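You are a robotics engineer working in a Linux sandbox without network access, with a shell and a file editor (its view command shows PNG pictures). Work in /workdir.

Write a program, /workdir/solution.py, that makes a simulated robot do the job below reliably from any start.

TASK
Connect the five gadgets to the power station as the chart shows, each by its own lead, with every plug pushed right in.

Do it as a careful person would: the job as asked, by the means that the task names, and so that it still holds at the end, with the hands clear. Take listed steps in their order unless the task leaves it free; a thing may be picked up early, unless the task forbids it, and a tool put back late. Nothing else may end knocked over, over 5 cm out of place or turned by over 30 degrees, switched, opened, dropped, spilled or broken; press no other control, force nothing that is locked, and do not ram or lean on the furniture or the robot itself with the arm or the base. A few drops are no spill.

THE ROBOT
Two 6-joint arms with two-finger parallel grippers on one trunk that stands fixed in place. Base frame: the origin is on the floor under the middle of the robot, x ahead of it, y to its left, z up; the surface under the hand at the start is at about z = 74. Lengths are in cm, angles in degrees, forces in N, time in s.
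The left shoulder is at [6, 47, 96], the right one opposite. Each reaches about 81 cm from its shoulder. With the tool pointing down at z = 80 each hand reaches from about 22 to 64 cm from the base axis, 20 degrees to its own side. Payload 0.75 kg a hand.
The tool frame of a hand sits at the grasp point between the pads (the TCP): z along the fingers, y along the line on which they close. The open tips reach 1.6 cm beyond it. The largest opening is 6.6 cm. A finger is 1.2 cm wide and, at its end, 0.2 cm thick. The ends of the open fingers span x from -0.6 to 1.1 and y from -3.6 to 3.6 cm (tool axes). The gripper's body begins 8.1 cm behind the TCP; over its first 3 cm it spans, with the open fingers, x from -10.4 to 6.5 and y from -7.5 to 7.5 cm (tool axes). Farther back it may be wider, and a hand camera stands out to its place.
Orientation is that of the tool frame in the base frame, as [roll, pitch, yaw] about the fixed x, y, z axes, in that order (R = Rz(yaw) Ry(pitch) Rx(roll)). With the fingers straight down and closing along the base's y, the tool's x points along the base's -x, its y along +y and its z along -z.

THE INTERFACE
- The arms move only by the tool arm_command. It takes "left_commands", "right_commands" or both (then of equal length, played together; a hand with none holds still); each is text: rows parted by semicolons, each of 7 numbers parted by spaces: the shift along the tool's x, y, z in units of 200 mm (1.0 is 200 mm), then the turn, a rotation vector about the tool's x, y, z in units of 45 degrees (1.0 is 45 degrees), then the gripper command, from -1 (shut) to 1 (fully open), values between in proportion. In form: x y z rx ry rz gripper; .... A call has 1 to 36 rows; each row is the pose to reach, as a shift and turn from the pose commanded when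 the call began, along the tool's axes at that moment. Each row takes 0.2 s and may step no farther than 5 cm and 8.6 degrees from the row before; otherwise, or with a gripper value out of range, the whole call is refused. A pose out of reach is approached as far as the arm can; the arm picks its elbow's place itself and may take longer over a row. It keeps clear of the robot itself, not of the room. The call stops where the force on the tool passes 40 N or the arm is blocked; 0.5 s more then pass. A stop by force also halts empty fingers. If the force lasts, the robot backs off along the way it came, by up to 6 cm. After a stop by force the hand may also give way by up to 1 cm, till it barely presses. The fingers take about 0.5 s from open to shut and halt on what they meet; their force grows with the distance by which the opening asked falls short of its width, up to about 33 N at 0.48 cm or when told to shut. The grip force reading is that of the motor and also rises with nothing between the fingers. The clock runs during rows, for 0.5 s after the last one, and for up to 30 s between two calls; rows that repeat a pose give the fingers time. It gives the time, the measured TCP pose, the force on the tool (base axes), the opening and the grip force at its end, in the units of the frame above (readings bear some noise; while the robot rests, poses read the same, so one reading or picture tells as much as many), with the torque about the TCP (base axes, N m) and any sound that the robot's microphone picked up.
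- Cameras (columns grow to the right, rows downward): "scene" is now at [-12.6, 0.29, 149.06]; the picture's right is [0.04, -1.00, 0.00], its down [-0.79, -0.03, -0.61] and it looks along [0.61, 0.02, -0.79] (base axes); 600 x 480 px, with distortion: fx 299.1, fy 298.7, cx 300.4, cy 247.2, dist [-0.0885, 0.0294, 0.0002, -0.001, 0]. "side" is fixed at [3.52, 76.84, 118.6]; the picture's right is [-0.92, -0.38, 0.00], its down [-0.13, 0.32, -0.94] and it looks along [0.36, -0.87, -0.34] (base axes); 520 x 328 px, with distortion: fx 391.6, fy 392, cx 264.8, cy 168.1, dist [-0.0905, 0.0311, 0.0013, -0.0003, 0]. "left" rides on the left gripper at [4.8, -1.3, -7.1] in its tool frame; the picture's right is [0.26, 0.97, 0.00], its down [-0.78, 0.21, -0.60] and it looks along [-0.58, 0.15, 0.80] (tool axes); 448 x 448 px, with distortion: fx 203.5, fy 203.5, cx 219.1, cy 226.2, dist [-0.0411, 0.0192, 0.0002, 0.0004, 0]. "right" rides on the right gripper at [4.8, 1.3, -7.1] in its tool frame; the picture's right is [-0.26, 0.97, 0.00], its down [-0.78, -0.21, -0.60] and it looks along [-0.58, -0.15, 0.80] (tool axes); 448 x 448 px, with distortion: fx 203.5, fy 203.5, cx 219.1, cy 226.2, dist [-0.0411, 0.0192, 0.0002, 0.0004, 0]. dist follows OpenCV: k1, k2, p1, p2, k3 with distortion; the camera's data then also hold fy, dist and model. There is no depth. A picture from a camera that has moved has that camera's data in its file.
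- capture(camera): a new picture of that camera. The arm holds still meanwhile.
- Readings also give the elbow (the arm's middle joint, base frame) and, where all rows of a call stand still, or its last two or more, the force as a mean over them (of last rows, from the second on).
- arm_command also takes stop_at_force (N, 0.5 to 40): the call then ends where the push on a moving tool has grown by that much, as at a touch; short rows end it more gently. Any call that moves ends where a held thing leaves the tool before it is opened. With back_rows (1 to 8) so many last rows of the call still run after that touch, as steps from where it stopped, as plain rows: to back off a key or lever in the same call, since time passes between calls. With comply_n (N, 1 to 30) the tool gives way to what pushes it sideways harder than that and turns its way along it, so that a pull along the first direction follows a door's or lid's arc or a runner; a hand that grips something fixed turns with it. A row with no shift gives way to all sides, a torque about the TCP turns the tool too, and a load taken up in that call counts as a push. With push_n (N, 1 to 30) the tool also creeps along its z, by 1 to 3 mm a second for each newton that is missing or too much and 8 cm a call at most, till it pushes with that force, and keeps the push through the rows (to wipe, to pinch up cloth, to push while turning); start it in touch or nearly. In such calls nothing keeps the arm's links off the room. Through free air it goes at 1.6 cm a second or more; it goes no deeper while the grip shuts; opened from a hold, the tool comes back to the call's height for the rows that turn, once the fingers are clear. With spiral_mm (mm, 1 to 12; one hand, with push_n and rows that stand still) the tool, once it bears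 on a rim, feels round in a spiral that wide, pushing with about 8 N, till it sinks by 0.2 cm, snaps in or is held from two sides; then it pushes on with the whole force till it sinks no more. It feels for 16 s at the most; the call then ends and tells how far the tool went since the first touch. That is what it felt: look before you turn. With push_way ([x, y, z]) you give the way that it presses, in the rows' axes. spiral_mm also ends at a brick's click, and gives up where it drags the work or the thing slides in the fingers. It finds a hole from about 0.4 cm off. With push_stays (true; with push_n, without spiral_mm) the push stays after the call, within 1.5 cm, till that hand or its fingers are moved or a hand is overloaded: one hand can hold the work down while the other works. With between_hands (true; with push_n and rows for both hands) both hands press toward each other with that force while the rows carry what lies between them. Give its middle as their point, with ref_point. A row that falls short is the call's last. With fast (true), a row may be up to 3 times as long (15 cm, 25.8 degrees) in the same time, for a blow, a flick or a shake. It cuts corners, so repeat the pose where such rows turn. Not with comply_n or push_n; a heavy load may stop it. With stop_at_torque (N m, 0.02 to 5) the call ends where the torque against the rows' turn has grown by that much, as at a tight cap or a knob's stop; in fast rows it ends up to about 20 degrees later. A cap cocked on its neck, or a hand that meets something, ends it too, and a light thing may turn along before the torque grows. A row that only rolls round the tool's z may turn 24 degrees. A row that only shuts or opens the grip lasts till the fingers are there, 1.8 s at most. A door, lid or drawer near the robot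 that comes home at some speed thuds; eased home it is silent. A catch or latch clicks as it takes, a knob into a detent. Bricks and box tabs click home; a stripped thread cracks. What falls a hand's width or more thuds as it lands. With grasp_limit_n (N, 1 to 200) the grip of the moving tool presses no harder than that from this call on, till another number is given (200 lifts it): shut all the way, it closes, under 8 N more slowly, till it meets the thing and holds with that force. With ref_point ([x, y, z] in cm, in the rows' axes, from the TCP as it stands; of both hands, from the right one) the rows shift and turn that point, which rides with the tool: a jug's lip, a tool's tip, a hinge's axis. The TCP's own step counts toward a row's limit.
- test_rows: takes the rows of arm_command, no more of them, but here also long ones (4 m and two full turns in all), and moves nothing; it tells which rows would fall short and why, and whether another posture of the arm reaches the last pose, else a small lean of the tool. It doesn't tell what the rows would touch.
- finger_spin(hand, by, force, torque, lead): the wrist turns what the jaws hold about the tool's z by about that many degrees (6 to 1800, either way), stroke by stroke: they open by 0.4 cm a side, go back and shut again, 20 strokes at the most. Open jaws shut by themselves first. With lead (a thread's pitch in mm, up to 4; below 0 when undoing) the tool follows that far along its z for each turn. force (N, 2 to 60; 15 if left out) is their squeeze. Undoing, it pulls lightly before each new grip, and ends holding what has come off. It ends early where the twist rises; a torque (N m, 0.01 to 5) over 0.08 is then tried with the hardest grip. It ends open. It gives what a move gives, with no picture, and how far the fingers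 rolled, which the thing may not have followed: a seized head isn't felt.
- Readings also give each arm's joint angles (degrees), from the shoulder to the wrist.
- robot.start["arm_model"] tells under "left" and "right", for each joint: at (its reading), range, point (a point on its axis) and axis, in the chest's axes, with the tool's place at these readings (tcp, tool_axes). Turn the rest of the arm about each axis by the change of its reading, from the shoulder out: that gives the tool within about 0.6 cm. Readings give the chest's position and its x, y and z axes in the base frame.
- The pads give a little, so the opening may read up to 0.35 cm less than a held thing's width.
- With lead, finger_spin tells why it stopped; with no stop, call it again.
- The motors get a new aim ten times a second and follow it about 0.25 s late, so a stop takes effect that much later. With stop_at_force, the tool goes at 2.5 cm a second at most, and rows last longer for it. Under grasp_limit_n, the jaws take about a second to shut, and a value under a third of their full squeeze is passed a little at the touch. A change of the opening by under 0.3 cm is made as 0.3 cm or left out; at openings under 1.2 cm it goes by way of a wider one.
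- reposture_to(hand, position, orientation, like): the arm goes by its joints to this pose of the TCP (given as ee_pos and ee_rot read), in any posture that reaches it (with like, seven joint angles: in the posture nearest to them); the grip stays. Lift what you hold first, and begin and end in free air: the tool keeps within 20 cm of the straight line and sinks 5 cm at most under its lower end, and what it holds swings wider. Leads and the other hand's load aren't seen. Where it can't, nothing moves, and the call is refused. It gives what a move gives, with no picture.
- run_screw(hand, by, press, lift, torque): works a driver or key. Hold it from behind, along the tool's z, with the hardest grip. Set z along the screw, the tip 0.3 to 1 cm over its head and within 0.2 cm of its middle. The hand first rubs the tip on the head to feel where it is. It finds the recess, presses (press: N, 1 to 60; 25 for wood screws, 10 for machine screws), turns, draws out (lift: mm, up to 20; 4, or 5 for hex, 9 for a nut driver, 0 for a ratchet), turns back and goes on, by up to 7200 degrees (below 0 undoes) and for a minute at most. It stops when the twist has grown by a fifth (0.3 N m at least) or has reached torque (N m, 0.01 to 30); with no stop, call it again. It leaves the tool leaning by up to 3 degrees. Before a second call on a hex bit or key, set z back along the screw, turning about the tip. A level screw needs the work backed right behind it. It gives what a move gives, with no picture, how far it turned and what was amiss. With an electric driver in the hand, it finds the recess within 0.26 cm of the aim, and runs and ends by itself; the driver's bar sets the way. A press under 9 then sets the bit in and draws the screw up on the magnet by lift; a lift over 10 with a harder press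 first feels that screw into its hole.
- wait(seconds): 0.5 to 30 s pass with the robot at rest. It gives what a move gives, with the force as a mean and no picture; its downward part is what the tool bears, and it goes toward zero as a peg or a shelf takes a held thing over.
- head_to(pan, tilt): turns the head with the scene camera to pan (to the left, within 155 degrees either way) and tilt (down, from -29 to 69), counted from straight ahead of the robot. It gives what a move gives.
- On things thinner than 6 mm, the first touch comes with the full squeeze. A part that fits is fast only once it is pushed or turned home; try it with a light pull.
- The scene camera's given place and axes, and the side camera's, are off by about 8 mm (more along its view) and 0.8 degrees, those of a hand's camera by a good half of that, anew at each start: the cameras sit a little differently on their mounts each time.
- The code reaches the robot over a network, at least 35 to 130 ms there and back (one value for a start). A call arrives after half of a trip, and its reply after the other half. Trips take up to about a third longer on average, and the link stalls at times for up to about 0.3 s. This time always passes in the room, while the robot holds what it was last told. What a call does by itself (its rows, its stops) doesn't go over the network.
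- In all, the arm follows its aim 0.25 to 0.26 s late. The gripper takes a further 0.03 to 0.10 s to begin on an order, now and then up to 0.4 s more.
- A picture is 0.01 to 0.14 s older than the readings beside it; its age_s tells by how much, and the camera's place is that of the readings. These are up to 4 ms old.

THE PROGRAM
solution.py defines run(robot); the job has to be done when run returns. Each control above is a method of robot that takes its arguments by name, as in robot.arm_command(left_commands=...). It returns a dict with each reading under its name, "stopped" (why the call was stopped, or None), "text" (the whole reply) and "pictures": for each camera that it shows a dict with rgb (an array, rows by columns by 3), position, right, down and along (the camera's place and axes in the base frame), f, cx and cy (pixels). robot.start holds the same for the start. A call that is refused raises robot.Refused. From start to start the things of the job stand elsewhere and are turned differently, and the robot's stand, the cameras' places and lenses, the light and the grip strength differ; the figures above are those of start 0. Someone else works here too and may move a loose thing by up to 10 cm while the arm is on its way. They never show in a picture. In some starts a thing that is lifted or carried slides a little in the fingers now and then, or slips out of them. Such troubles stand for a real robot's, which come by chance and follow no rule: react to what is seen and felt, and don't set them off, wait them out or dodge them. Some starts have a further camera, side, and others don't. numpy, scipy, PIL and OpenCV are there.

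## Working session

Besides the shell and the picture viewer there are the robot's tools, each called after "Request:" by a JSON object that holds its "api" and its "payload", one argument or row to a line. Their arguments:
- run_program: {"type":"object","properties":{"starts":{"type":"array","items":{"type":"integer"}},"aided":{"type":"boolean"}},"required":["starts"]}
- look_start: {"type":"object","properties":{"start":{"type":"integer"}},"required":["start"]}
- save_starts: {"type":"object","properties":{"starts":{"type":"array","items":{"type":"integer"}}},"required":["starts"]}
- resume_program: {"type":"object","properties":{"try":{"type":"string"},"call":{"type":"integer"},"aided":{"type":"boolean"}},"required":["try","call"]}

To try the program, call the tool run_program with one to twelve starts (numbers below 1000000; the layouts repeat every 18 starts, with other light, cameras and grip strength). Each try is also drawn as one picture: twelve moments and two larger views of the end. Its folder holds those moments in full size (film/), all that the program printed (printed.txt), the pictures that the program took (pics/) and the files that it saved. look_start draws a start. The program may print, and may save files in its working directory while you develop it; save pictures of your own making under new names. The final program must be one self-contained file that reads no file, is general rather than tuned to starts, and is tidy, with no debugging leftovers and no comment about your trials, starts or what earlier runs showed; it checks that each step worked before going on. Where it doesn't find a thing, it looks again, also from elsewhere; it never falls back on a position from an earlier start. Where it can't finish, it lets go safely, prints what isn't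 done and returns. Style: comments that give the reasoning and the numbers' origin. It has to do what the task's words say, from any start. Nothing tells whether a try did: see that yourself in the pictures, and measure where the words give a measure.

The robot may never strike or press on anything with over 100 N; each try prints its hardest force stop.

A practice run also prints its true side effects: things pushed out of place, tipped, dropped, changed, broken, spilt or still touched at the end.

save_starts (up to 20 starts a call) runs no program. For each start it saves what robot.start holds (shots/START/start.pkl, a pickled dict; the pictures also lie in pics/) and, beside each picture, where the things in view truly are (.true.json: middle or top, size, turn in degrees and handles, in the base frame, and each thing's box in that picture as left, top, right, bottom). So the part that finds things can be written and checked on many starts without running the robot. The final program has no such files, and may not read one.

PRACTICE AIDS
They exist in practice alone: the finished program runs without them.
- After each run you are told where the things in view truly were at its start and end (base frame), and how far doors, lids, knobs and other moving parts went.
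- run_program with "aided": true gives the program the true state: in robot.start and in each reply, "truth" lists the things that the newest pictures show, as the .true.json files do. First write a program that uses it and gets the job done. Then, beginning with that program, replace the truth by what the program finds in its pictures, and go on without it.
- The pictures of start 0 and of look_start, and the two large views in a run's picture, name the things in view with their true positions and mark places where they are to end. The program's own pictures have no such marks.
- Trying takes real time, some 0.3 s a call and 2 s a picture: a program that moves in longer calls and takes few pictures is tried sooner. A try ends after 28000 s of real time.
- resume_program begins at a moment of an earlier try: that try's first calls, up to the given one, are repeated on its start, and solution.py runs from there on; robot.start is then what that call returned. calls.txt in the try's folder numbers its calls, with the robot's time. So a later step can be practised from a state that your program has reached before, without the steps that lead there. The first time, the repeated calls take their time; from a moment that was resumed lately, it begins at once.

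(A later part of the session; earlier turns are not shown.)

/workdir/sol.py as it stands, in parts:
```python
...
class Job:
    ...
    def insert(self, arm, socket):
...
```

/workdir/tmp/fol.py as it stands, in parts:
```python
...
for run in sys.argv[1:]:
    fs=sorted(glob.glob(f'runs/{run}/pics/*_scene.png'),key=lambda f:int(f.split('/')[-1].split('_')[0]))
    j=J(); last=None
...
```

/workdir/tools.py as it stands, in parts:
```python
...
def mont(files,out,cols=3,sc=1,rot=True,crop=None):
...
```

```bash
cd /workdir && python3 build.py final && python3 tmp/names.py solution.py; python3 -m pyflakes solution.py 2>/dev/null | head; wc -l solution.py; cat src/a_geom.py src/c_view.py src/f2_chart.py; sed -n 80,95p src/b_things.py
```

```text
unused local first in corner_arcs
unused local dy in edges
unused local side in plug_edges
unused local kind in spot_plugs
unused local loop in outside
unused local cleared in lead_order
unused local paper in names
unused local z in names
unused local near in follow
unused local swung in carry
unused local state in genexpr
unused globals {'run'}
attrs never read set()
self.* never set set()
long lines []
1979 solution.py
"""Connects five gadgets to the power station as the chart shows.

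Lengths are in cm, forces in N and angles in degrees, except in rotation vectors.
Unless said otherwise, places are in the frame of the board that carries everything:
origin in the middle of its top, x away from the robot, y to the left, z up.
"""
import contextlib
import itertools
import re

import cv2
import numpy as np
from scipy.optimize import least_squares, linear_sum_assignment
from scipy.spatial.transform import Rotation

X, Y, Z = AXES = np.eye(3)


class Setback(Exception):
    """A step did not work; it can be tried again after a fresh look."""


# ------------------------------------------------------------------ geometry

def unit(v):
    v = np.asarray(v, float)
    return v / np.maximum(np.linalg.norm(v, axis=-1, keepdims=True), 1e-9)


def norm(v):
    return float(np.linalg.norm(v))


def turn(vector):
    return Rotation.from_rotvec(vector).as_matrix()


def about(axis, degrees):
    return turn(axis * np.radians(degrees))


def pose(axes=AXES, place=(0, 0, 0)):
    T = np.eye(4)
    T[:3, :3], T[:3, 3] = axes, place
    return T


def at(x, y, z):
    return pose(AXES, (x, y, z))


def inv(T):
    return pose(T[:3, :3].T, -T[:3, :3].T @ T[:3, 3])


def apply(T, points):
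    return np.asarray(points, float) @ T[:3, :3].T + T[:3, 3]


def moved(T, step):
    """T shifted by step[:3] and turned about its own origin by step[3:]."""
    return pose(turn(step[3:]) @ T[:3, :3], T[:3, 3] + step[:3])


def by(x, y, z):
    """A step that only shifts."""
    return np.array([x, y, z, 0, 0, 0.0])


def step_to(A, B):
    """The step that moves pose A to pose B."""
    return np.r_[B[:3, 3] - A[:3, 3], Rotation.from_matrix(B[:3, :3] @ A[:3, :3].T).as_rotvec()]


def squared_up(axes):
    u, _, v = np.linalg.svd(np.asarray(axes, float))
    return u @ v


def heading(T):
    return float(np.degrees(np.arctan2(T[1, 0], T[0, 0])))


def hand_axes(tilt, yaw=0.0):
    """Fingers down, closing across the heading yaw, their tips tilted towards it."""
    return about(Z, yaw) @ about(Y, -tilt) @ np.diag([-1.0, 1.0, -1.0])


def spread(shift, degrees, lever=(0, 0, 0), axes=AXES):
    """Covariance of a step, from deviations along and about the given axes.

    lever leads from the point about which the thing may turn to its origin.
    """
    sigma = np.r_[np.broadcast_to(shift, 3), np.radians(np.broadcast_to(degrees, 3))]
    A = np.eye(6)
    A[:3, 3:] = np.cross(AXES, lever).T
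    A = A @ np.kron(np.eye(2), axes) * np.maximum(sigma, 1e-4)
    return A @ A.T


# ------------------------------------------------------------------ pictures

def sample(image, uv):
    """The image's values at any array of pixel places."""
    uv = np.asarray(uv, np.float32)
    count = uv.size // 2
    table = np.zeros((-(-count // 1024) * 1024, 2), np.float32)
    table[:count] = uv.reshape(-1, 2)
    out = cv2.remap(image, table.reshape(-1, 1024, 2), None, cv2.INTER_LINEAR,
                    borderMode=cv2.BORDER_REPLICATE)
    return out.reshape((-1,) + image.shape[2:])[:count].reshape(uv.shape[:-1] + image.shape[2:])


def camera_pose(picture):
    axes = np.array([picture['right'], picture['down'], picture['along']]).T
    return pose(squared_up(axes), picture['position'])


class Fit:
    """A pose found in a picture, its covariance, and how many edge samples agree with it."""

    def __init__(self, found, cov, agreeing, visible):
        self.pose, self.cov, self.agreeing, self.visible = found, cov, agreeing, visible
        self.share = agreeing / max(visible, 1)


class View:
    """A picture, its camera's pose, and a mask of what the hand hides in it."""

    def __init__(self, picture):
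        self.rgb = np.asarray(picture['rgb'])[:, :, :3]
        self.focal = np.array([picture['f'], picture.get('fy', picture['f'])])
        self.centre = np.array([picture['cx'], picture['cy']])
        self.distortion = np.array(picture.get('dist', np.zeros(5)), float)
        self.given = self.camera = camera_pose(picture)
        # The offset of 20 grey levels keeps the grain of dark parts from making edges.
        self.log = np.log(cv2.GaussianBlur(self.rgb.astype(np.float32), (0, 0), 0.7) + 20)
        self.hidden = np.zeros(self.rgb.shape[:2], np.uint8)

    def project(self, points, limit=9.0):
        """Pixel places of points in the camera's frame."""
        xy = np.clip(points[..., :2] / np.maximum(points[..., 2:], 0.5), -30, 30)
        x, y = xy[..., 0], xy[..., 1]
        k1, k2, p1, p2, k3 = self.distortion
        r2 = np.minimum(x * x + y * y, limit)
        scale = 1 + r2 * (k1 + r2 * (k2 + r2 * k3))
        return np.stack([x * scale + 2 * p1 * x * y + p2 * (r2 + 2 * x * x),
                         y * scale + p1 * (r2 + 2 * y * y) + 2 * p2 * x * y],
                        -1) * self.focal + self.centre

    def pixels(self, points):
        return self.project(apply(inv(self.camera), points))

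    def shows(self, uv):
        inside = np.all((uv > 3) & (uv < np.array(self.hidden.shape[::-1]) - 4), -1)
        return inside & (sample(self.hidden, uv) == 0)

    def hide(self, hull, margin, hidden=1):
        """Masks or unmasks a convex thing, given by its corners in the camera's frame."""
        share = np.linspace(0, 1, 4)[:, None, None, None]
        points = (hull[:, None] + (hull[None] - hull[:, None]) * share).reshape(-1, 3)
        corners = cv2.convexHull(np.round(self.project(points, 1.2)).astype(np.int32))
        cv2.fillConvexPoly(self.hidden, corners, hidden)
        cv2.polylines(self.hidden, [corners], True, hidden, 2 * margin + 1)

    def lay_out(self, model, T):
        """The model's edges at pose T, with their pixel places and inward normals."""
        relative = inv(self.camera) @ T
        edges = model(inv(relative)[:3, 3])
        seen = placed(edges, relative)
        uv = self.project(seen[:, :3])
        along = unit(self.project(seen[:, :3] + 0.02 * seen[:, 3:6]) - uv)
        normal = np.c_[-along[:, 1], along[:, 0]]
        inward = self.project(seen[:, :3] + 0.02 * seen[:, 6:9]) - uv
        normal *= np.sign(np.sum(normal * inward, 1))[:, None]
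        ahead = seen[:, 2] > 2
        return edges[ahead], uv[ahead], normal[ahead]

    def nearest_steps(self, uv, normal, contrast, reach):
        """Offset and height of the best step within reach pixels along each normal."""
        offset = np.arange(-reach - 1.5, reach + 1.6, 0.5)
        strip = sample(self.log, uv[:, None] + offset[None, :, None] * normal[:, None])
        profile = np.einsum('nkc,nc->nk', strip, contrast)
        rise, offset = profile[:, 4:] - profile[:, :-4], offset[2:-2]
        k = 1 + np.argmax((rise * (1 - 0.4 * (offset / reach) ** 2))[:, 1:-1], 1)
        i = np.arange(len(k))
        k = (k + (rise[i, k + 1] > rise[i, k]) * (k < len(offset) - 2)
             - (rise[i, k - 1] > rise[i, k]) * (k > 1))
        a, b, c = rise[i, k - 1], rise[i, k], rise[i, k + 1]
        peak = (b >= a) & (b >= c)
        return offset[k] + 0.25 * (a - c) / np.minimum(a - 2 * b + c, -1e-6) * peak, b * peak

    def fit(self, model, guess, cov, reaches=(4, 3, 2), start=None):
        """Moves a model from its guessed pose onto the picture's edges (a Kalman update).

        Edges are good to about 0.3 pixels, but neighbours err alike, so each counts as 0.7.
        """
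        prior = information = np.linalg.inv(cov)
        step = np.zeros(6) if start is None else step_to(guess, start)
        for reach in reaches:
            edges, uv, normal = self.lay_out(model, moved(guess, step))
            visible = self.shows(uv) if len(uv) else np.zeros(0, bool)
            if visible.sum() < 4:
                return Fit(guess, cov, 0, 0)
            offset, height = self.nearest_steps(uv, normal, edges[:, 9:], reach)
            use = visible & (height > 0.06)
            points, normal = edges[use, :3], normal[use]
            found = uv[use] + offset[use, None] * normal

            def misses(s):
                return np.sum((self.pixels(apply(moved(guess, s), points)) - found) * normal, 1)

            for _ in range(3):
                miss = misses(step)
                J = np.array([(misses(step + 1e-4 * d) - miss) / 1e-4 for d in np.eye(6)]).T
                weight = (np.minimum(height[use] / 0.2, 1) / 0.7) ** 2 / (1 + (4 * miss / reach) ** 2)
                information = prior + J.T @ (J * weight[:, None])
                step = step - np.linalg.solve(information, J.T @ (weight * miss) + prior @ step)
        agreeing = int(np.sum(np.abs(misses(step)) < 0.8))
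        return Fit(moved(guess, step), np.linalg.inv(information), agreeing, int(visible.sum()))

    def search(self, model, guess, cov, tries=4000, keep=4, reaches=(8, 6, 4, 3, 2)):
        """Like fit, for a guess that may be far off: it starts from the best of many poses."""
        edges, uv, normal = self.lay_out(model, guess)
        if len(edges) < 4:
            return Fit(guess, cov, 0, 0)
        steps = np.random.default_rng(0).multivariate_normal(np.zeros(6), cov, tries)
        smooth, scores = cv2.GaussianBlur(self.log, (0, 0), 1.5), []
        arms = edges[:, :3] @ guess[:3, :3].T
        for part in np.array_split(steps, max(tries // 500, 1)):
            points = arms @ turn(part[:, 3:]).transpose(0, 2, 1) + part[:, None, :3]
            uv = self.pixels(points + guess[:3, 3])
            rise = np.sum((sample(smooth, uv + 3 * normal) - sample(smooth, uv - 3 * normal))
                          * edges[:, 9:], -1)
            scores.append(np.sum(np.clip(rise, -0.1, 0.3) * self.shows(uv), 1))
        best = steps[np.argsort(-np.concatenate(scores))[:keep]]
        fits = [self.fit(model, guess, cov, reaches, moved(guess, s)) for s in best]
        return max(fits, key=lambda f: f.agreeing)



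# ----------------------------------------------------------------- the chart

# The card leans back by 30 degrees behind the board. In its frame x points into it, y left
# and z up along it from its foot. Each row, from port 1 down, holds a dark box with the
# port's number, a bar in the lead's colour and a box in the gadget's colour.
CARD_SIZE = (41.4, 31.2)
ROWS = 26.2 - 3.3 * np.arange(5)
PORT_BOX, BAR, GADGET_BOX = (19.6, 12.5), (11.0, -0.8), (-2.2, -19.3)       # from y, to y
BAR_BELOW = 0.75
# Log R, G, B of the inks less those of the paper, as the head's camera sees them.
LEAD_INKS = {'red': (-.33, -.75, -.75), 'yellow': (-.1, -.2, -.58), 'black': (-.9, -.9, -.9),
             'white': (0, 0, 0), 'purple': (-.48, -.6, -.32)}
GADGET_INKS = {'fan': (-.5, -.22, -.36), 'speaker': (-.86, -.56, -.21), 'battery': (-.48, -.45, -.39),
               'night light': (-.07, -.3, -.2), 'clock': (-.06, -.37, -.78)}


def chart_edges(eye):
    width, height = CARD_SIZE
    edges = [line((0, s * width / 2, 12), (0, s * width / 2, height - 1), -s * Y, LIGHT, 10)
             for s in (1, -1)]
    edges.append(line((0, 1 - width / 2, height), (0, width / 2 - 1, height), -Z, LIGHT, 20))
    for z, (left, right) in itertools.product(ROWS, (PORT_BOX, GADGET_BOX)):
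        edges.append(rectangle(np.array([0, (left + right) / 2, z]), (left - right) / 2 * Y,
                               1.3 * Z, -LIGHT, 3))
    return np.vstack(edges)


def read_chart(view):
    """The lead and the gadget of ports 1 to 5, or None if the picture leaves any doubt."""
    card = view.search(chart_edges, pose(about(Y, 30), (24, 0, -BOARD_THICKNESS)),
                       spread((3, 7, 0.3), (0.3, 1, 6)), 40000, 12, (4, 3, 2, 2))
    if card.share < 0.5:
        return None

    def colour(span, z):
        points = np.linspace((0, span[0], z), (0, span[1], z), 40)
        return np.median(sample(view.log, view.pixels(apply(card.pose, points))), 0)

    def names(inks, span, offsets):
        paper = colour(span, ROWS[-1] - 6)
        seen = [np.mean([colour(span, z + dz) for dz in offsets], 0) - paper for z in ROWS]
        ranked = []
        for order in itertools.permutations(inks):
            miss = np.array([inks[name] for name in order]) - seen
            # Blur and shadows change the brightness far more than the hue.
            ranked.append((norm(miss - 0.7 * miss.mean(1, keepdims=True)), order))
        (best, order), (second, _) = sorted(ranked)[:2]
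        return order if best < 0.8 * second else None

    leads, gadgets = names(LEAD_INKS, BAR, [-BAR_BELOW]), names(GADGET_INKS, GADGET_BOX, (0.8, -0.8))
    return list(zip(leads, gadgets)) if leads and gadgets else None


    for k, sa, sb in itertools.product(range(3), (1, -1), (1, -1)):
        a, b = (k + 1) % 3, (k + 2) % 3
        p = middle + sa * core[a] * AXES[a] + sb * core[b] * AXES[b]
        out = unit((p - eye)[a] * AXES[b] - (p - eye)[b] * AXES[a])
        if out[a] * sa * out[b] * sb >= 0:
            out = out * np.sign(out[a] * sa + out[b] * sb)
            reach = 0.85 * core[k] * AXES[k]
            count = int(np.clip(2 * core[k] / spacing, 2, most))
            edges.append(line(p + radius * out - reach, p + radius * out + reach, -out,
                              contrast, count))
    return np.vstack(edges)


def corner_arcs(size, radius, eye, contrast, count=16):
    """The parts of that silhouette that run round the box's corners."""
    first = unit(np.cross(eye, X + 0.01 * Y))
```

```bash
cd /workdir && cp -r src tmp/src_052 && cp solution.py tmp/final_052.py && grep -nE "note\(|#D|checkpoint|pickle|open\(" solution.py
```

```text
(no output)
```

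Request:
{"api": "run_program", "payload": {
  "starts": [14400,14402,14403,14405,14406,14407,14408,14409,14412,14414,14415,14416]
}}

```text
start 14400: the program ran to its end; ended at 1120 s after 783 calls; force stops 1, the hardest at 40 N; side effects: none; picture: runs/052_start14400/film.png
truly, at the start (base frame, cm): red charging lead middle [27.2, -15.5, 75.1]; red wide plug middle [38.6, -12.6, 75.3], turned -90.0 degrees; red small plug middle [38.6, -18.4, 75.5], turned -90.0 degrees; yellow charging lead middle [27.2, 25.0, 75.1]; yellow wide plug middle [38.6, 27.9, 75.3], turned -90.0 degrees; yellow small plug middle [38.5, 22.1, 75.3], turned -90.0 degrees; black charging lead middle [27.2, 11.5, 75.1]; black wide plug middle [38.6, 14.4, 75.3], turned -90.0 degrees; black small plug middle [38.6, 8.6, 75.5], turned -90.0 degrees; white charging lead middle [27.2, -29.0, 75.1]; white wide plug middle [38.6, -26.1, 75.3], turned -90.0 degrees; white small plug middle [38.5, -31.9, 75.3], turned -90.0 degrees; purple charging lead middle [27.2, -2.0, 75.1]; purple wide plug middle [38.6, 0.9, 75.3], turned -90.0 degrees; purple small plug middle [38.5, -4.9, 75.3], turned -90.0 degrees; power station middle [51.1, 1.0, 79.1], turned -90.0 degrees
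truly, at the end (base frame, cm): red charging lead middle [37.5, -4.4, 76.2]; red wide plug middle [44.5, 8.7, 78.1], turned -90.0 degrees; red small plug middle [49.5, -15.0, 77.1], turned -91.0 degrees; yellow charging lead middle [40.0, 17.4, 76.4]; yellow wide plug middle [44.5, 4.9, 78.1], turned -91.0 degrees; yellow small plug middle [49.9, 28.5, 77.1], turned -89.0 degrees; black charging lead middle [37.4, -12.4, 76.3]; black wide plug middle [44.5, 1.0, 78.1], turned -89.0 degrees; black small plug middle [48.9, -24.4, 77.1], turned -91.0 degrees; white charging lead middle [40.2, 9.9, 77.6]; white wide plug middle [44.5, -2.6, 78.1], turned -94.0 degrees; white small plug middle [50.9, 18.0, 77.1], turned -90.0 degrees; purple charging lead middle [36.1, -20.1, 75.9]; purple wide plug middle [44.5, -6.6, 78.0], turned -87.0 degrees; purple small plug middle [45.4, -33.9, 77.1], turned -91.0 degrees; battery pack middle [51.8, -34.0, 76.9], turned -90.0 degrees
Setback: the black wide plug did not go into its socket.
All five gadgets are connected.

start 14402: the program ran to its end; ended at 1137 s after 745 calls; force stops 1, the hardest at 40 N; side effects: none; picture: runs/052_start14402/film.png
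truly, at the start (base frame, cm): red charging lead middle [27.2, -20.5, 75.1]; red wide plug middle [38.6, -17.6, 75.3], turned -90.0 degrees; red small plug middle [38.6, -23.4, 75.5], turned -90.0 degrees; yellow charging lead middle [27.2, 20.0, 75.1]; yellow wide plug middle [38.6, 22.9, 75.3], turned -90.0 degrees; yellow small plug middle [38.5, 17.1, 75.3], turned -90.0 degrees; black charging lead middle [27.2, 6.5, 75.1]; black wide plug middle [38.6, 9.4, 75.3], turned -90.0 degrees; black small plug middle [38.6, 3.6, 75.5], turned -90.0 degrees; white charging lead middle [27.2, -34.0, 75.1]; white wide plug middle [38.6, -31.1, 75.3], turned -90.0 degrees; white small plug middle [38.5, -36.9, 75.3], turned -90.0 degrees; purple charging lead middle [27.2, -7.0, 75.1]; purple wide plug middle [38.6, -4.1, 75.3], turned -90.0 degrees; purple small plug middle [38.5, -9.9, 75.3], turned -90.0 degrees; power station middle [51.1, -4.0, 79.1], turned -90.0 degrees
truly, at the end (base frame, cm): red charging lead middle [37.5, -9.3, 76.2]; red wide plug middle [44.5, 3.6, 78.1], turned -90.0 degrees; red small plug middle [49.5, -20.0, 77.1], turned -91.0 degrees; yellow charging lead middle [39.9, 12.5, 76.3]; yellow wide plug middle [44.4, -0.1, 78.1], turned -93.0 degrees; yellow small plug middle [49.9, 23.4, 77.1], turned -89.0 degrees; black charging lead middle [37.4, -17.5, 76.3]; black wide plug middle [44.5, -4.1, 78.1], turned -89.0 degrees; black small plug middle [48.9, -29.4, 77.1], turned -91.0 degrees; white charging lead middle [40.1, 4.8, 77.7]; white wide plug middle [44.5, -7.8, 78.1], turned -93.0 degrees; white small plug middle [50.9, 13.0, 77.1], turned -90.0 degrees; purple charging lead middle [36.2, -25.1, 75.9]; purple wide plug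 middle [44.5, -11.7, 78.0], turned -88.0 degrees; purple small plug middle [45.4, -39.0, 77.1], turned -90.0 degrees; battery pack middle [51.8, -39.0, 76.9], turned -90.0 degrees
All five gadgets are connected.

start 14403: the program ran to its end; ended at 1135 s after 775 calls; force stops 4, the hardest at 40 N; side effects: none; picture: runs/052_start14403/film.png
truly, at the start (base frame, cm): red charging lead middle [32.2, -10.5, 75.1]; red wide plug middle [43.6, -7.6, 75.3], turned -90.0 degrees; red small plug middle [43.6, -13.4, 75.5], turned -90.0 degrees; yellow charging lead middle [32.2, 30.0, 75.1]; yellow wide plug middle [43.6, 32.9, 75.3], turned -90.0 degrees; yellow small plug middle [43.5, 27.1, 75.3], turned -90.0 degrees; black charging lead middle [32.2, 16.5, 75.1]; black wide plug middle [43.6, 19.4, 75.3], turned -90.0 degrees; black small plug middle [43.6, 13.6, 75.5], turned -90.0 degrees; white charging lead middle [32.2, -24.0, 75.1]; white wide plug middle [43.6, -21.1, 75.3], turned -90.0 degrees; white small plug middle [43.5, -26.9, 75.3], turned -90.0 degrees; purple charging lead middle [32.2, 3.0, 75.1]; purple wide plug middle [43.6, 5.9, 75.3], turned -90.0 degrees; purple small plug middle [43.5, 0.1, 75.3], turned -90.0 degrees; charging board middle [42.7, 3.0, 76.0], turned -90.0 degrees
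truly, at the end (base frame, cm): red charging lead middle [42.5, 0.4, 76.2]; red wide plug middle [49.5, 13.6, 78.0], turned -90.0 degrees; red small plug middle [54.5, -10.1, 77.1], turned -90.0 degrees; yellow charging lead middle [45.0, 22.6, 76.3]; yellow wide plug middle [49.5, 9.9, 78.1], turned -93.0 degrees; yellow small plug middle [54.9, 33.4, 77.1], turned -89.0 degrees; black charging lead middle [42.5, -7.3, 76.4]; black wide plug middle [49.5, 6.1, 78.2], turned -93.0 degrees; black small plug middle [53.9, -19.5, 77.1], turned -92.0 degrees; white charging lead middle [45.3, 14.8, 77.7]; white wide plug middle [49.4, 2.3, 78.1], turned -94.0 degrees; white small plug middle [55.9, 23.0, 77.1], turned -90.0 degrees; purple charging lead middle [41.2, -15.1, 75.9]; purple wide plug middle [49.5, -1.7, 78.0], turned -89.0 degrees; purple small plug middle [50.4, -29.0, 77.1], turned -90.0 degrees; travel speaker middle [59.1, 33.5, 78.6], turned -90.0 degrees
All five gadgets are connected.

start 14405: the program ran to its end; ended at 1231 s after 845 calls; force stops 7, the hardest at 40 N; side effects: none; picture: runs/052_start14405/film.png
truly, at the start (base frame, cm): red charging lead middle [33.4, -18.8, 75.1]; red wide plug middle [44.8, -16.1, 75.3], turned -91.0 degrees; red small plug middle [44.8, -21.8, 75.5], turned -91.0 degrees; yellow charging lead middle [33.9, 21.7, 75.1]; yellow wide plug middle [45.3, 24.4, 75.3], turned -91.0 degrees; yellow small plug middle [45.1, 18.7, 75.3], turned -91.0 degrees; black charging lead middle [33.7, 8.2, 75.1]; black wide plug middle [45.2, 10.9, 75.3], turned -91.0 degrees; black small plug middle [45.1, 5.1, 75.5], turned -91.0 degrees; white charging lead middle [33.2, -32.3,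 75.1]; white wide plug middle [44.7, -29.5, 75.3], turned -91.0 degrees; white small plug middle [44.5, -35.3, 75.3], turned -91.0 degrees; purple charging lead middle [33.5, -5.3, 75.1]; purple wide plug middle [45.0, -2.6, 75.3], turned -91.0 degrees; purple small plug middle [44.8, -8.3, 75.3], turned -91.0 degrees; charging board middle [44.1, -5.4, 76.0], turned -91.0 degrees
truly, at the end (base frame, cm): red charging lead middle [43.9, -8.1, 76.2]; red wide plug middle [51.0, 5.0, 78.1], turned -88.0 degrees; red small plug middle [55.7, -18.6, 77.1], turned -92.0 degrees; yellow charging lead middle [46.7, 14.0, 76.4]; yellow wide plug middle [51.0, 1.4, 78.1], turned -92.0 degrees; yellow small plug middle [56.7, 24.9, 77.1], turned -89.0 degrees; black charging lead middle [43.6, -16.1, 76.3]; black wide plug middle [50.9, -2.6, 78.1], turned -87.0 degrees; black small plug middle [55.0, -28.0, 77.1], turned -92.0 degrees; white charging lead middle [46.4, 6.2, 77.8]; white wide plug middle [50.9, -6.3, 78.1], turned -92.0 degrees; white small plug middle [57.4, 14.5, 77.1], turned -91.0 degrees; purple charging lead middle [42.4, -23.5, 76.0]; purple wide plug middle [50.9, -10.1, 78.1], turned -90.0 degrees; purple small plug middle [51.4, -37.5, 77.1], turned -92.0 degrees; battery pack middle [57.8, -37.6, 76.9], turned -91.0 degrees
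Setback: the white small plug seems to have slid in the fingers.
All five gadgets are connected.

start 14406: the program ran to its end; ended at 1104 s after 760 calls; force stops 4, the hardest at 40 N; side effects: none; picture: runs/052_start14406/film.png
truly, at the start (base frame, cm): red charging lead middle [32.4, -10.1, 75.1]; red wide plug middle [43.9, -7.3, 75.3], turned -91.0 degrees; red small plug middle [43.9, -13.1, 75.5], turned -91.0 degrees; yellow charging lead middle [32.9, 30.4, 75.1]; yellow wide plug middle [44.3, 33.2, 75.3], turned -91.0 degrees; yellow small plug middle [44.1, 27.4, 75.3], turned -91.0 degrees; black charging lead middle [32.7, 16.9, 75.1]; black wide plug middle [44.2, 19.7, 75.3], turned -91.0 degrees; black small plug middle [44.1, 13.9, 75.5], turned -91.0 degrees; white charging lead middle [32.3, -23.6, 75.1]; white wide plug middle [43.8, -20.8, 75.3], turned -91.0 degrees; white small plug middle [43.6, -26.6, 75.3], turned -91.0 degrees; purple charging lead middle [32.6, 3.4, 75.1]; purple wide plug middle [44.0, 6.2, 75.3], turned -91.0 degrees; purple small plug middle [43.8, 0.4, 75.3], turned -91.0 degrees; charging board middle [43.1, 3.3, 76.0], turned -91.0 degrees
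truly, at the end (base frame, cm): red charging lead middle [42.8, 0.8, 76.2]; red wide plug middle [50.0, 13.8, 78.1], turned -89.0 degrees; red small plug middle [54.8, -9.8, 77.1], turned -92.0 degrees; yellow charging lead middle [45.6, 22.7, 76.4]; yellow wide plug middle [50.0, 10.1, 78.1], turned -92.0 degrees; yellow small plug middle [55.6, 33.6, 77.1], turned -90.0 degrees; black charging lead middle [42.7, -7.3, 76.3]; black wide plug middle [49.9, 6.1, 78.1], turned -87.0 degrees; black small plug middle [54.1, -19.3, 77.1], turned -92.0 degrees; white charging lead middle [45.7, 15.0, 77.6]; white wide plug middle [49.9, 2.5, 78.1], turned -91.0 degrees; white small plug middle [56.5, 23.2, 77.0], turned -90.0 degrees; purple charging lead middle [41.5, -14.8, 76.0]; purple wide plug middle [49.9, -1.4, 78.1], turned -90.0 degrees; purple small plug middle [50.5, -28.9, 77.1], turned -91.0 degrees; battery pack middle [56.9, -28.9, 76.9], turned -90.0 degrees
All five gadgets are connected.

start 14407: the program ran to its end; ended at 1212 s after 809 calls; force stops 4, the hardest at 40 N; side effects: none; picture: runs/052_start14407/film.png
truly, at the start (base frame, cm): red charging lead middle [27.9, -9.9, 75.1]; red wide plug middle [39.3, -7.1, 75.3], turned -90.0 degrees; red small plug middle [39.3, -12.8, 75.5], turned -90.0 degrees; yellow charging lead middle [28.2, 30.6, 75.1]; yellow wide plug middle [39.6, 33.4, 75.3], turned -90.0 degrees; yellow small plug middle [39.4, 27.7, 75.3], turned -90.0 degrees; black charging lead middle [28.1, 17.1, 75.1]; black wide plug middle [39.5, 19.9, 75.3], turned -90.0 degrees; black small plug middle [39.5, 14.2, 75.5], turned -90.0 degrees; white charging lead middle [27.8, -23.4, 75.1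]; white wide plug middle [39.2, -20.6, 75.3], turned -90.0 degrees; white small plug middle [39.1, -26.3, 75.3], turned -90.0 degrees; purple charging lead middle [28.0, 3.6, 75.1]; purple wide plug middle [39.4, 6.4, 75.3], turned -90.0 degrees; purple small plug middle [39.2, 0.7, 75.3], turned -90.0 degrees; alarm clock middle [55.3, 23.4, 78.8], turned -90.0 degrees
truly, at the end (base frame, cm): red charging lead middle [38.3, 1.3, 76.2]; red wide plug middle [45.5, 14.1, 78.1], turned -90.0 degrees; red small plug middle [50.3, -9.4, 77.1], turned -92.0 degrees; yellow charging lead middle [41.0, 22.9, 76.4]; yellow wide plug middle [45.4, 10.3, 78.1], turned -91.0 degrees; yellow small plug middle [50.9, 33.9, 77.1], turned -89.0 degrees; black charging lead middle [38.1, -6.8, 76.3]; black wide plug middle [45.4, 6.5, 78.1], turned -90.0 degrees; black small plug middle [49.5, -19.0, 77.1], turned -92.0 degrees; white charging lead middle [40.9, 15.1, 77.7]; white wide plug middle [45.4, 2.7, 78.1], turned -91.0 degrees; white small plug middle [51.9, 23.5, 77.1], turned -90.0 degrees; purple charging lead middle [37.0, -14.6, 75.9]; purple wide plug middle [45.3, -1.1, 78.0], turned -90.0 degrees; purple small plug middle [46.0, -28.6, 77.1], turned -91.0 degrees; travel speaker middle [55.1, 33.9, 78.6], turned -90.0 degrees
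All five gadgets are connected.

start 14408: the program ran to its end; ended at 1130 s after 757 calls; force stops 3, the hardest at 40 N; side effects: none; picture: runs/052_start14408/film.png
truly, at the start (base frame, cm): red charging lead middle [28.2, -14.5, 75.1]; red wide plug middle [39.6, -11.7, 75.3], turned -90.0 degrees; red small plug middle [39.6, -17.5, 75.5], turned -91.0 degrees; yellow charging lead middle [28.5, 26.0, 75.1]; yellow wide plug middle [40.0, 28.8, 75.3], turned -90.0 degrees; yellow small plug middle [39.8, 23.0, 75.3], turned -91.0 degrees; black charging lead middle [28.4, 12.5, 75.1]; black wide plug middle [39.8, 15.3, 75.3], turned -90.0 degrees; black small plug middle [39.8, 9.5, 75.5], turned -91.0 degrees; white charging lead middle [28.0, -28.0, 75.1]; white wide plug middle [39.5, -25.2, 75.3], turned -90.0 degrees; white small plug middle [39.3, -31.0, 75.3], turned -91.0 degrees; purple charging lead middle [28.3, -1.0, 75.1]; purple wide plug middle [39.7, 1.8, 75.3], turned -90.0 degrees; purple small plug middle [39.5, -4.0, 75.3], turned -91.0 degrees; charging board middle [38.8, -1.1, 76.0], turned -91.0 degrees
truly, at the end (base frame, cm): red charging lead middle [38.6, -3.5, 76.2]; red wide plug middle [45.7, 9.5, 78.1], turned -90.0 degrees; red small plug middle [50.5, -14.1, 77.1], turned -92.0 degrees; yellow charging lead middle [41.3, 18.3, 76.4]; yellow wide plug middle [45.7, 5.7, 78.1], turned -91.0 degrees; yellow small plug middle [51.3, 29.3, 77.1], turned -89.0 degrees; black charging lead middle [38.4, -11.7, 76.4]; black wide plug middle [45.6, 1.8, 78.1], turned -87.0 degrees; black small plug middle [49.8, -23.7, 77.1], turned -92.0 degrees; white charging lead middle [41.3, 10.5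, 77.7]; white wide plug middle [45.6, -1.9, 78.1], turned -92.0 degrees; white small plug middle [52.2, 18.9, 77.1], turned -90.0 degrees; purple charging lead middle [37.2, -19.1, 76.0]; purple wide plug middle [45.6, -5.7, 78.1], turned -90.0 degrees; purple small plug middle [46.2, -33.1, 77.1], turned -91.0 degrees; battery pack middle [52.6, -33.2, 76.9], turned -91.0 degrees
All five gadgets are connected.

start 14409: the program ran to its end; ended at 1220 s after 819 calls; force stops 1, the hardest at 40 N; side effects: none; picture: runs/052_start14409/film.png
truly, at the start (base frame, cm): red charging lead middle [28.8, -19.1, 75.1]; red wide plug middle [40.2, -16.2, 75.3], turned -90.0 degrees; red small plug middle [40.2, -22.0, 75.5], turned -90.0 degrees; yellow charging lead middle [29.0, 21.4, 75.1]; yellow wide plug middle [40.4, 24.3, 75.3], turned -90.0 degrees; yellow small plug middle [40.2, 18.5, 75.3], turned -90.0 degrees; black charging lead middle [28.9, 7.9, 75.1]; black wide plug middle [40.3, 10.8, 75.3], turned -90.0 degrees; black small plug middle [40.3, 5.0, 75.5], turned -90.0 degrees; white charging lead middle [28.7, -32.6, 75.1]; white wide plug middle [40.2, -29.7, 75.3], turned -90.0 degrees; white small plug middle [40.0, -35.5, 75.3], turned -90.0 degrees; purple charging lead middle [28.9, -5.6, 75.1]; purple wide plug middle [40.3, -2.7, 75.3], turned -90.0 degrees; purple small plug middle [40.1, -8.5, 75.3], turned -90.0 degrees; mini fan middle [55.2, -18.7, 80.0], turned -90.0 degrees
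truly, at the end (base frame, cm): red charging lead middle [39.2, -8.0, 76.2]; red wide plug middle [46.3, 5.0, 78.1], turned -90.0 degrees; red small plug middle [51.2, -18.6, 77.1], turned -91.0 degrees; yellow charging lead middle [41.8, 13.8, 76.4]; yellow wide plug middle [46.3, 1.2, 78.1], turned -91.0 degrees; yellow small plug middle [51.7, 24.8, 77.1], turned -89.0 degrees; black charging lead middle [39.1, -16.1, 76.4]; black wide plug middle [46.3, -2.7, 78.1], turned -89.0 degrees; black small plug middle [50.5, -28.0, 77.1], turned -92.0 degrees; white charging lead middle [41.9, 6.1, 77.7]; white wide plug middle [46.2, -6.3, 78.1], turned -94.0 degrees; white small plug middle [52.6, 14.2, 77.1], turned -90.0 degrees; purple charging lead middle [37.9, -23.8, 76.0]; purple wide plug middle [46.2, -10.3, 78.1], turned -90.0 degrees; purple small plug middle [47.0, -37.8, 77.1], turned -90.0 degrees; battery pack middle [53.4, -37.7, 76.9], turned -90.0 degrees
All five gadgets are connected.

start 14412: the program ran to its end; ended at 1260 s after 849 calls; force stops 5, the hardest at 40 N; side effects: none; picture: runs/052_start14412/film.png
truly, at the start (base frame, cm): red charging lead middle [33.8, -21.1, 75.1]; red wide plug middle [45.2, -18.0, 75.3], turned -89.0 degrees; red small plug middle [45.3, -23.8, 75.5], turned -89.0 degrees; yellow charging lead middle [33.0, 19.3, 75.1]; yellow wide plug middle [44.3, 22.5, 75.3], turned -89.0 degrees; yellow small plug middle [44.3, 16.7, 75.3], turned -89.0 degrees; black charging lead middle [33.3, 5.9, 75.1]; black wide plug middle [44.6, 9.0, 75.3], turned -89.0 degrees; black small plug middle [44.7, 3.2, 75.5], turned -89.0 degrees; white charging lead middle [34.1, -34.6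, 75.1]; white wide plug middle [45.4, -31.5, 75.3], turned -89.0 degrees; white small plug middle [45.4, -37.3, 75.3], turned -89.0 degrees; purple charging lead middle [33.5, -7.6, 75.1]; purple wide plug middle [44.9, -4.5, 75.3], turned -89.0 degrees; purple small plug middle [44.9, -10.3, 75.3], turned -89.0 degrees; charging board middle [44.0, -7.4, 76.0], turned -89.0 degrees
truly, at the end (base frame, cm): red charging lead middle [44.0, -10.1, 76.3]; red wide plug middle [50.7, 3.3, 78.1], turned -87.0 degrees; red small plug middle [56.2, -20.1, 77.1], turned -90.0 degrees; yellow charging lead middle [43.8, 12.7, 76.4]; yellow wide plug middle [50.6, -0.4, 78.1], turned 89.0 degrees; yellow small plug middle [55.6, 23.3, 77.1], turned 92.0 degrees; black charging lead middle [44.0, -17.9, 76.3]; black wide plug middle [50.8, -4.4, 78.1], turned -87.0 degrees; black small plug middle [55.7, -29.6, 77.1], turned -91.0 degrees; white charging lead middle [45.6, 4.1, 77.6]; white wide plug middle [50.8, -8.0, 78.1], turned -92.0 degrees; white small plug middle [56.8, 13.0, 77.1], turned -89.0 degrees; purple charging lead middle [43.0, -25.5, 76.0]; purple wide plug middle [51.0, -11.9, 78.1], turned -89.0 degrees; purple small plug middle [52.4, -39.2, 77.1], turned -89.0 degrees; battery pack middle [58.9, -39.1, 76.9], turned -89.0 degrees
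All five gadgets are connected.

start 14414: the program ran to its end; ended at 1218 s after 812 calls; force stops 1, the hardest at 40 N; side effects: none; picture: runs/052_start14414/film.png
truly, at the start (base frame, cm): red charging lead middle [28.4, -15.5, 75.1]; red wide plug middle [39.9, -12.7, 75.3], turned -91.0 degrees; red small plug middle [39.8, -18.5, 75.5], turned -91.0 degrees; yellow charging lead middle [28.9, 25.0, 75.1]; yellow wide plug middle [40.3, 27.8, 75.3], turned -91.0 degrees; yellow small plug middle [40.2, 22.0, 75.3], turned -91.0 degrees; black charging lead middle [28.8, 11.5, 75.1]; black wide plug middle [40.2, 14.3, 75.3], turned -91.0 degrees; black small plug middle [40.1, 8.5, 75.5], turned -91.0 degrees; white charging lead middle [28.3, -29.0, 75.1]; white wide plug middle [39.7, -26.2, 75.3], turned -91.0 degrees; white small plug middle [39.5, -32.0, 75.3], turned -91.0 degrees; purple charging lead middle [28.6, -2.0, 75.1]; purple wide plug middle [40.0, 0.8, 75.3], turned -91.0 degrees; purple small plug middle [39.8, -5.0, 75.3], turned -91.0 degrees; power station middle [52.5, 0.7, 79.1], turned -91.0 degrees
truly, at the end (base frame, cm): red charging lead middle [38.9, -4.4, 76.2]; red wide plug middle [46.1, 8.5, 78.1], turned -91.0 degrees; red small plug middle [50.8, -15.1, 77.1], turned -92.0 degrees; yellow charging lead middle [41.6, 17.4, 76.4]; yellow wide plug middle [46.0, 4.8, 78.1], turned -93.0 degrees; yellow small plug middle [51.7, 28.2, 77.1], turned -90.0 degrees; black charging lead middle [38.7, -12.5, 76.4]; black wide plug middle [46.0, 0.9, 78.1], turned -90.0 degrees; black small plug middle [50.1, -24.6, 77.1], turned -92.0 degrees; white charging lead middle [41.9, 9.9, 77.7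]; white wide plug middle [45.9, -2.9, 78.1], turned -93.0 degrees; white small plug middle [52.6, 17.7, 77.1], turned -91.0 degrees; purple charging lead middle [37.5, -20.2, 76.0]; purple wide plug middle [45.9, -6.8, 78.0], turned -90.0 degrees; purple small plug middle [46.5, -34.2, 77.1], turned -91.0 degrees; battery pack middle [52.9, -34.3, 76.9], turned -91.0 degrees
Setback: the white wide plug did not go into its socket.
All five gadgets are connected.

start 14415: the program ran to its end; ended at 1107 s after 745 calls; force stops 0; side effects: none; picture: runs/052_start14415/film.png
truly, at the start (base frame, cm): red charging lead middle [32.2, -20.5, 75.1]; red wide plug middle [43.6, -17.6, 75.3], turned -90.0 degrees; red small plug middle [43.6, -23.4, 75.5], turned -90.0 degrees; yellow charging lead middle [32.2, 20.0, 75.1]; yellow wide plug middle [43.6, 22.9, 75.3], turned -90.0 degrees; yellow small plug middle [43.5, 17.1, 75.3], turned -90.0 degrees; black charging lead middle [32.2, 6.5, 75.1]; black wide plug middle [43.6, 9.4, 75.3], turned -90.0 degrees; black small plug middle [43.6, 3.6, 75.5], turned -90.0 degrees; white charging lead middle [32.2, -34.0, 75.1]; white wide plug middle [43.6, -31.1, 75.3], turned -90.0 degrees; white small plug middle [43.5, -36.9, 75.3], turned -90.0 degrees; purple charging lead middle [32.2, -7.0, 75.1]; purple wide plug middle [43.6, -4.1, 75.3], turned -90.0 degrees; purple small plug middle [43.5, -9.9, 75.3], turned -90.0 degrees; night light middle [58.3, -29.5, 79.5], turned -90.0 degrees
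truly, at the end (base frame, cm): red charging lead middle [42.5, -9.5, 76.2]; red wide plug middle [49.5, 3.6, 78.1], turned -88.0 degrees; red small plug middle [54.5, -19.9, 77.1], turned -91.0 degrees; yellow charging lead middle [45.0, 12.5, 76.4]; yellow wide plug middle [49.5, -0.1, 78.1], turned -93.0 degrees; yellow small plug middle [54.9, 23.4, 77.1], turned -89.0 degrees; black charging lead middle [42.4, -17.6, 76.4]; black wide plug middle [49.5, -4.1, 78.1], turned -88.0 degrees; black small plug middle [53.9, -29.5, 77.1], turned -91.0 degrees; white charging lead middle [45.6, 5.3, 77.8]; white wide plug middle [49.5, -7.7, 78.1], turned -93.0 degrees; white small plug middle [55.9, 13.0, 77.1], turned -90.0 degrees; purple charging lead middle [41.2, -25.1, 75.9]; purple wide plug middle [49.5, -11.7, 78.0], turned -88.0 degrees; purple small plug middle [50.4, -39.1, 77.1], turned -90.0 degrees; battery pack middle [56.8, -39.0, 76.9], turned -90.0 degrees
All five gadgets are connected.

start 14416: the program ran to its end; ended at 1105 s after 753 calls; force stops 8, the hardest at 40 N; side effects: none; picture: runs/052_start14416/film.png
truly, at the start (base frame, cm): red charging lead middle [33.0, -14.2, 75.1]; red wide plug middle [44.4, -11.1, 75.3], turned -89.0 degrees; red small plug middle [44.5, -16.9, 75.5], turned -89.0 degrees; yellow charging lead middle [32.4, 26.3, 75.1]; yellow wide plug middle [43.7, 29.4, 75.3], turned -89.0 degrees; yellow small plug middle [43.7, 23.6, 75.3], turned -89.0 degrees; black charging lead middle [32.6, 12.8, 75.1]; black wide plug middle [43.9, 15.9, 75.3], turned -89.0 degrees; black small plug middle [44.1, 10.1, 75.5], turned -89.0 degrees; white charging lead middle [33.2, -27.7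, 75.1]; white wide plug middle [44.6, -24.6, 75.3], turned -89.0 degrees; white small plug middle [44.5, -30.4, 75.3], turned -89.0 degrees; purple charging lead middle [32.8, -0.7, 75.1]; purple wide plug middle [44.2, 2.4, 75.3], turned -89.0 degrees; purple small plug middle [44.1, -3.4, 75.3], turned -89.0 degrees; alarm clock middle [59.6, 19.7, 78.8], turned -89.0 degrees
truly, at the end (base frame, cm): red charging lead middle [43.1, -3.0, 76.2]; red wide plug middle [50.0, 10.1, 78.1], turned -89.0 degrees; red small plug middle [55.3, -13.4, 77.1], turned -90.0 degrees; yellow charging lead middle [45.4, 18.7, 76.4]; yellow wide plug middle [50.1, 6.2, 78.0], turned -89.0 degrees; yellow small plug middle [55.0, 30.0, 77.1], turned -86.0 degrees; black charging lead middle [43.2, -11.1, 76.4]; black wide plug middle [50.1, 2.5, 78.1], turned -88.0 degrees; black small plug middle [54.9, -22.8, 77.1], turned -90.0 degrees; white charging lead middle [45.9, 11.6, 77.8]; white wide plug middle [50.2, -1.3, 78.1], turned -91.0 degrees; white small plug middle [56.2, 19.7, 77.1], turned -89.0 degrees; purple charging lead middle [42.1, -18.7, 76.0]; purple wide plug middle [50.2, -5.2, 78.1], turned -89.0 degrees; purple small plug middle [51.5, -32.4, 77.1], turned -90.0 degrees; battery pack middle [58.0, -32.3, 76.9], turned -89.0 degrees
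All five gadgets are connected.
```

View /workdir/runs/052_start14412/film.png

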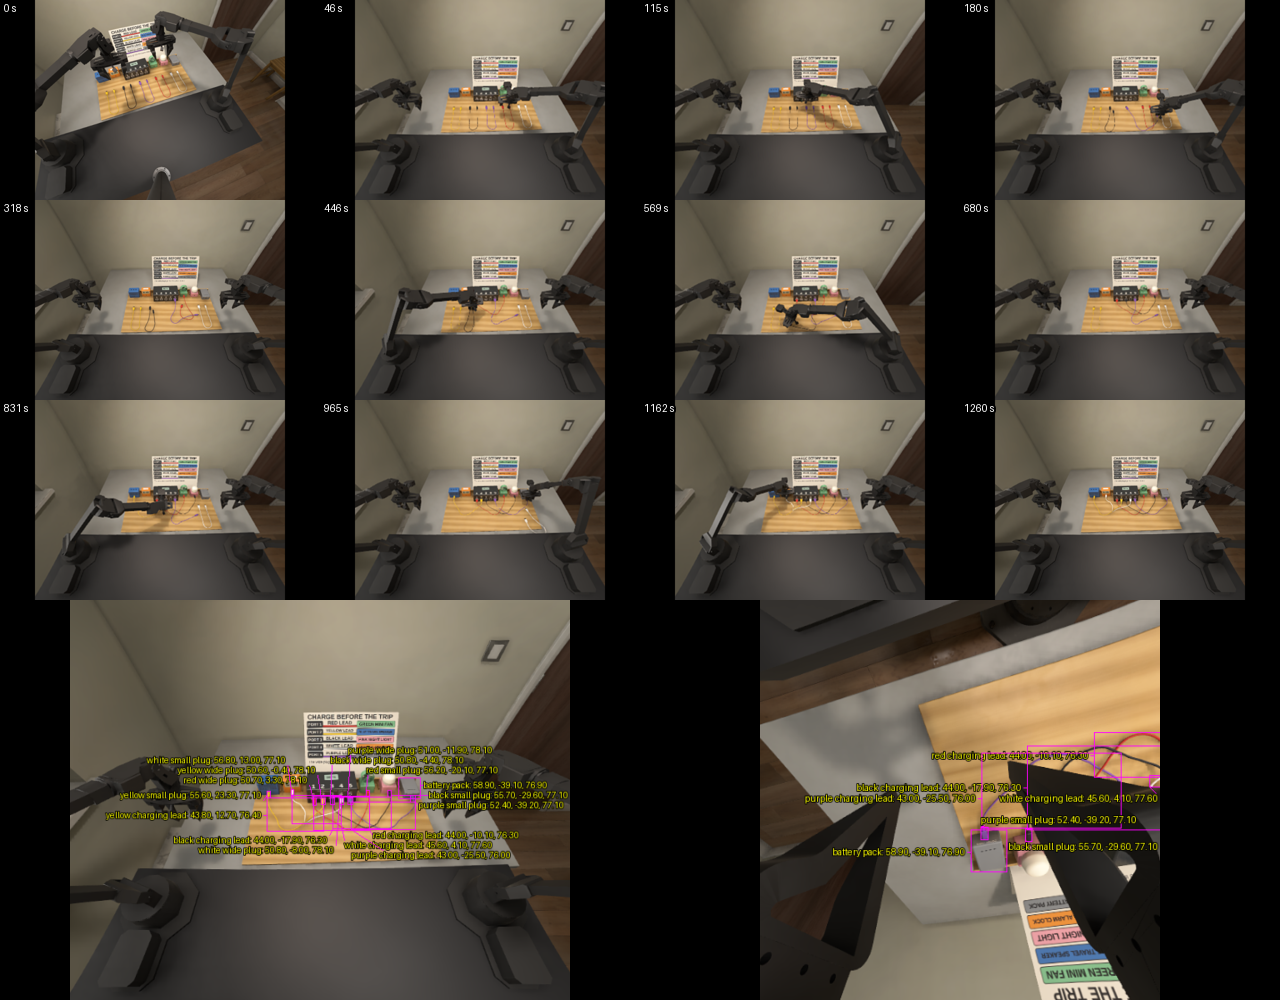

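```bash
cd /workdir; ls runs/052_start14412/pics/*_scene.png | sed 's/.*\///; s/_scene.png//' | sort -n | tr '\n' ' '; cat tmp/sh.py | head -30
```

```text
000 005 067 080 119 144 197 249 273 325 348 372 396 448 498 522 575 650 672 721 780 802 875 # show kept views between two call numbers, cropped round the plug
from lab import *
run,a,b=sys.argv[1],int(sys.argv[2]),int(sys.argv[3]); r=int(sys.argv[4]) if len(sys.argv)>4 else 80
tags=sys.argv[5].split(',') if len(sys.argv)>5 else None
ims=[]
for e in load(run):
    if a<=e['n']<=b and e['tag'] not in('survey','chart') and (not tags or e['tag'] in tags):
        v=view(e); T=v.tool@e['held'] if 'held' in e else e['ppose']
        if T is None: T=v.tool@at(0,0,6)
        pts=v.pixels(apply(T,plug_edges(e['kind'],e['plug'].split()[0],apply(inv(T),v.camera[:3,3]))[:,:3]))
        c=np.clip(v.pixels(T[:3,3]),-50,500)
        ims.append(crop(v,c,r,320/(2*r),pts,label=f"{e['n']} {e['tag']}"))
mont(ims[:16],'tmp/b.png',4,1,rot=False)
```

```bash
cd /workdir && cat > tmp/heads.py <<'E'
import sys,glob,cv2,numpy as np
sys.path.insert(0,'/workdir'); from tools import mont
run=sys.argv[1]; ims=[]
x0,y0,x1,y1=map(int,sys.argv[2].split(','))
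for n in sys.argv[3:]:
    im=cv2.imread(f'runs/{run}/pics/{n}_scene.png')[y0:y1,x0:x1]; im=cv2.resize(im,None,fx=2,fy=2,interpolation=cv2.INTER_CUBIC)
    cv2.putText(im,n,(3,14),0,0.5,(0,0,255),2); ims.append(im)
mont(ims,'tmp/b.png',3,1,rot=False)
E
./py tmp/heads.py 052_start14412 200,200,440,325 080 119 273 325 348 372 396 448 498 522 575 875
```

```text
(no output)
```

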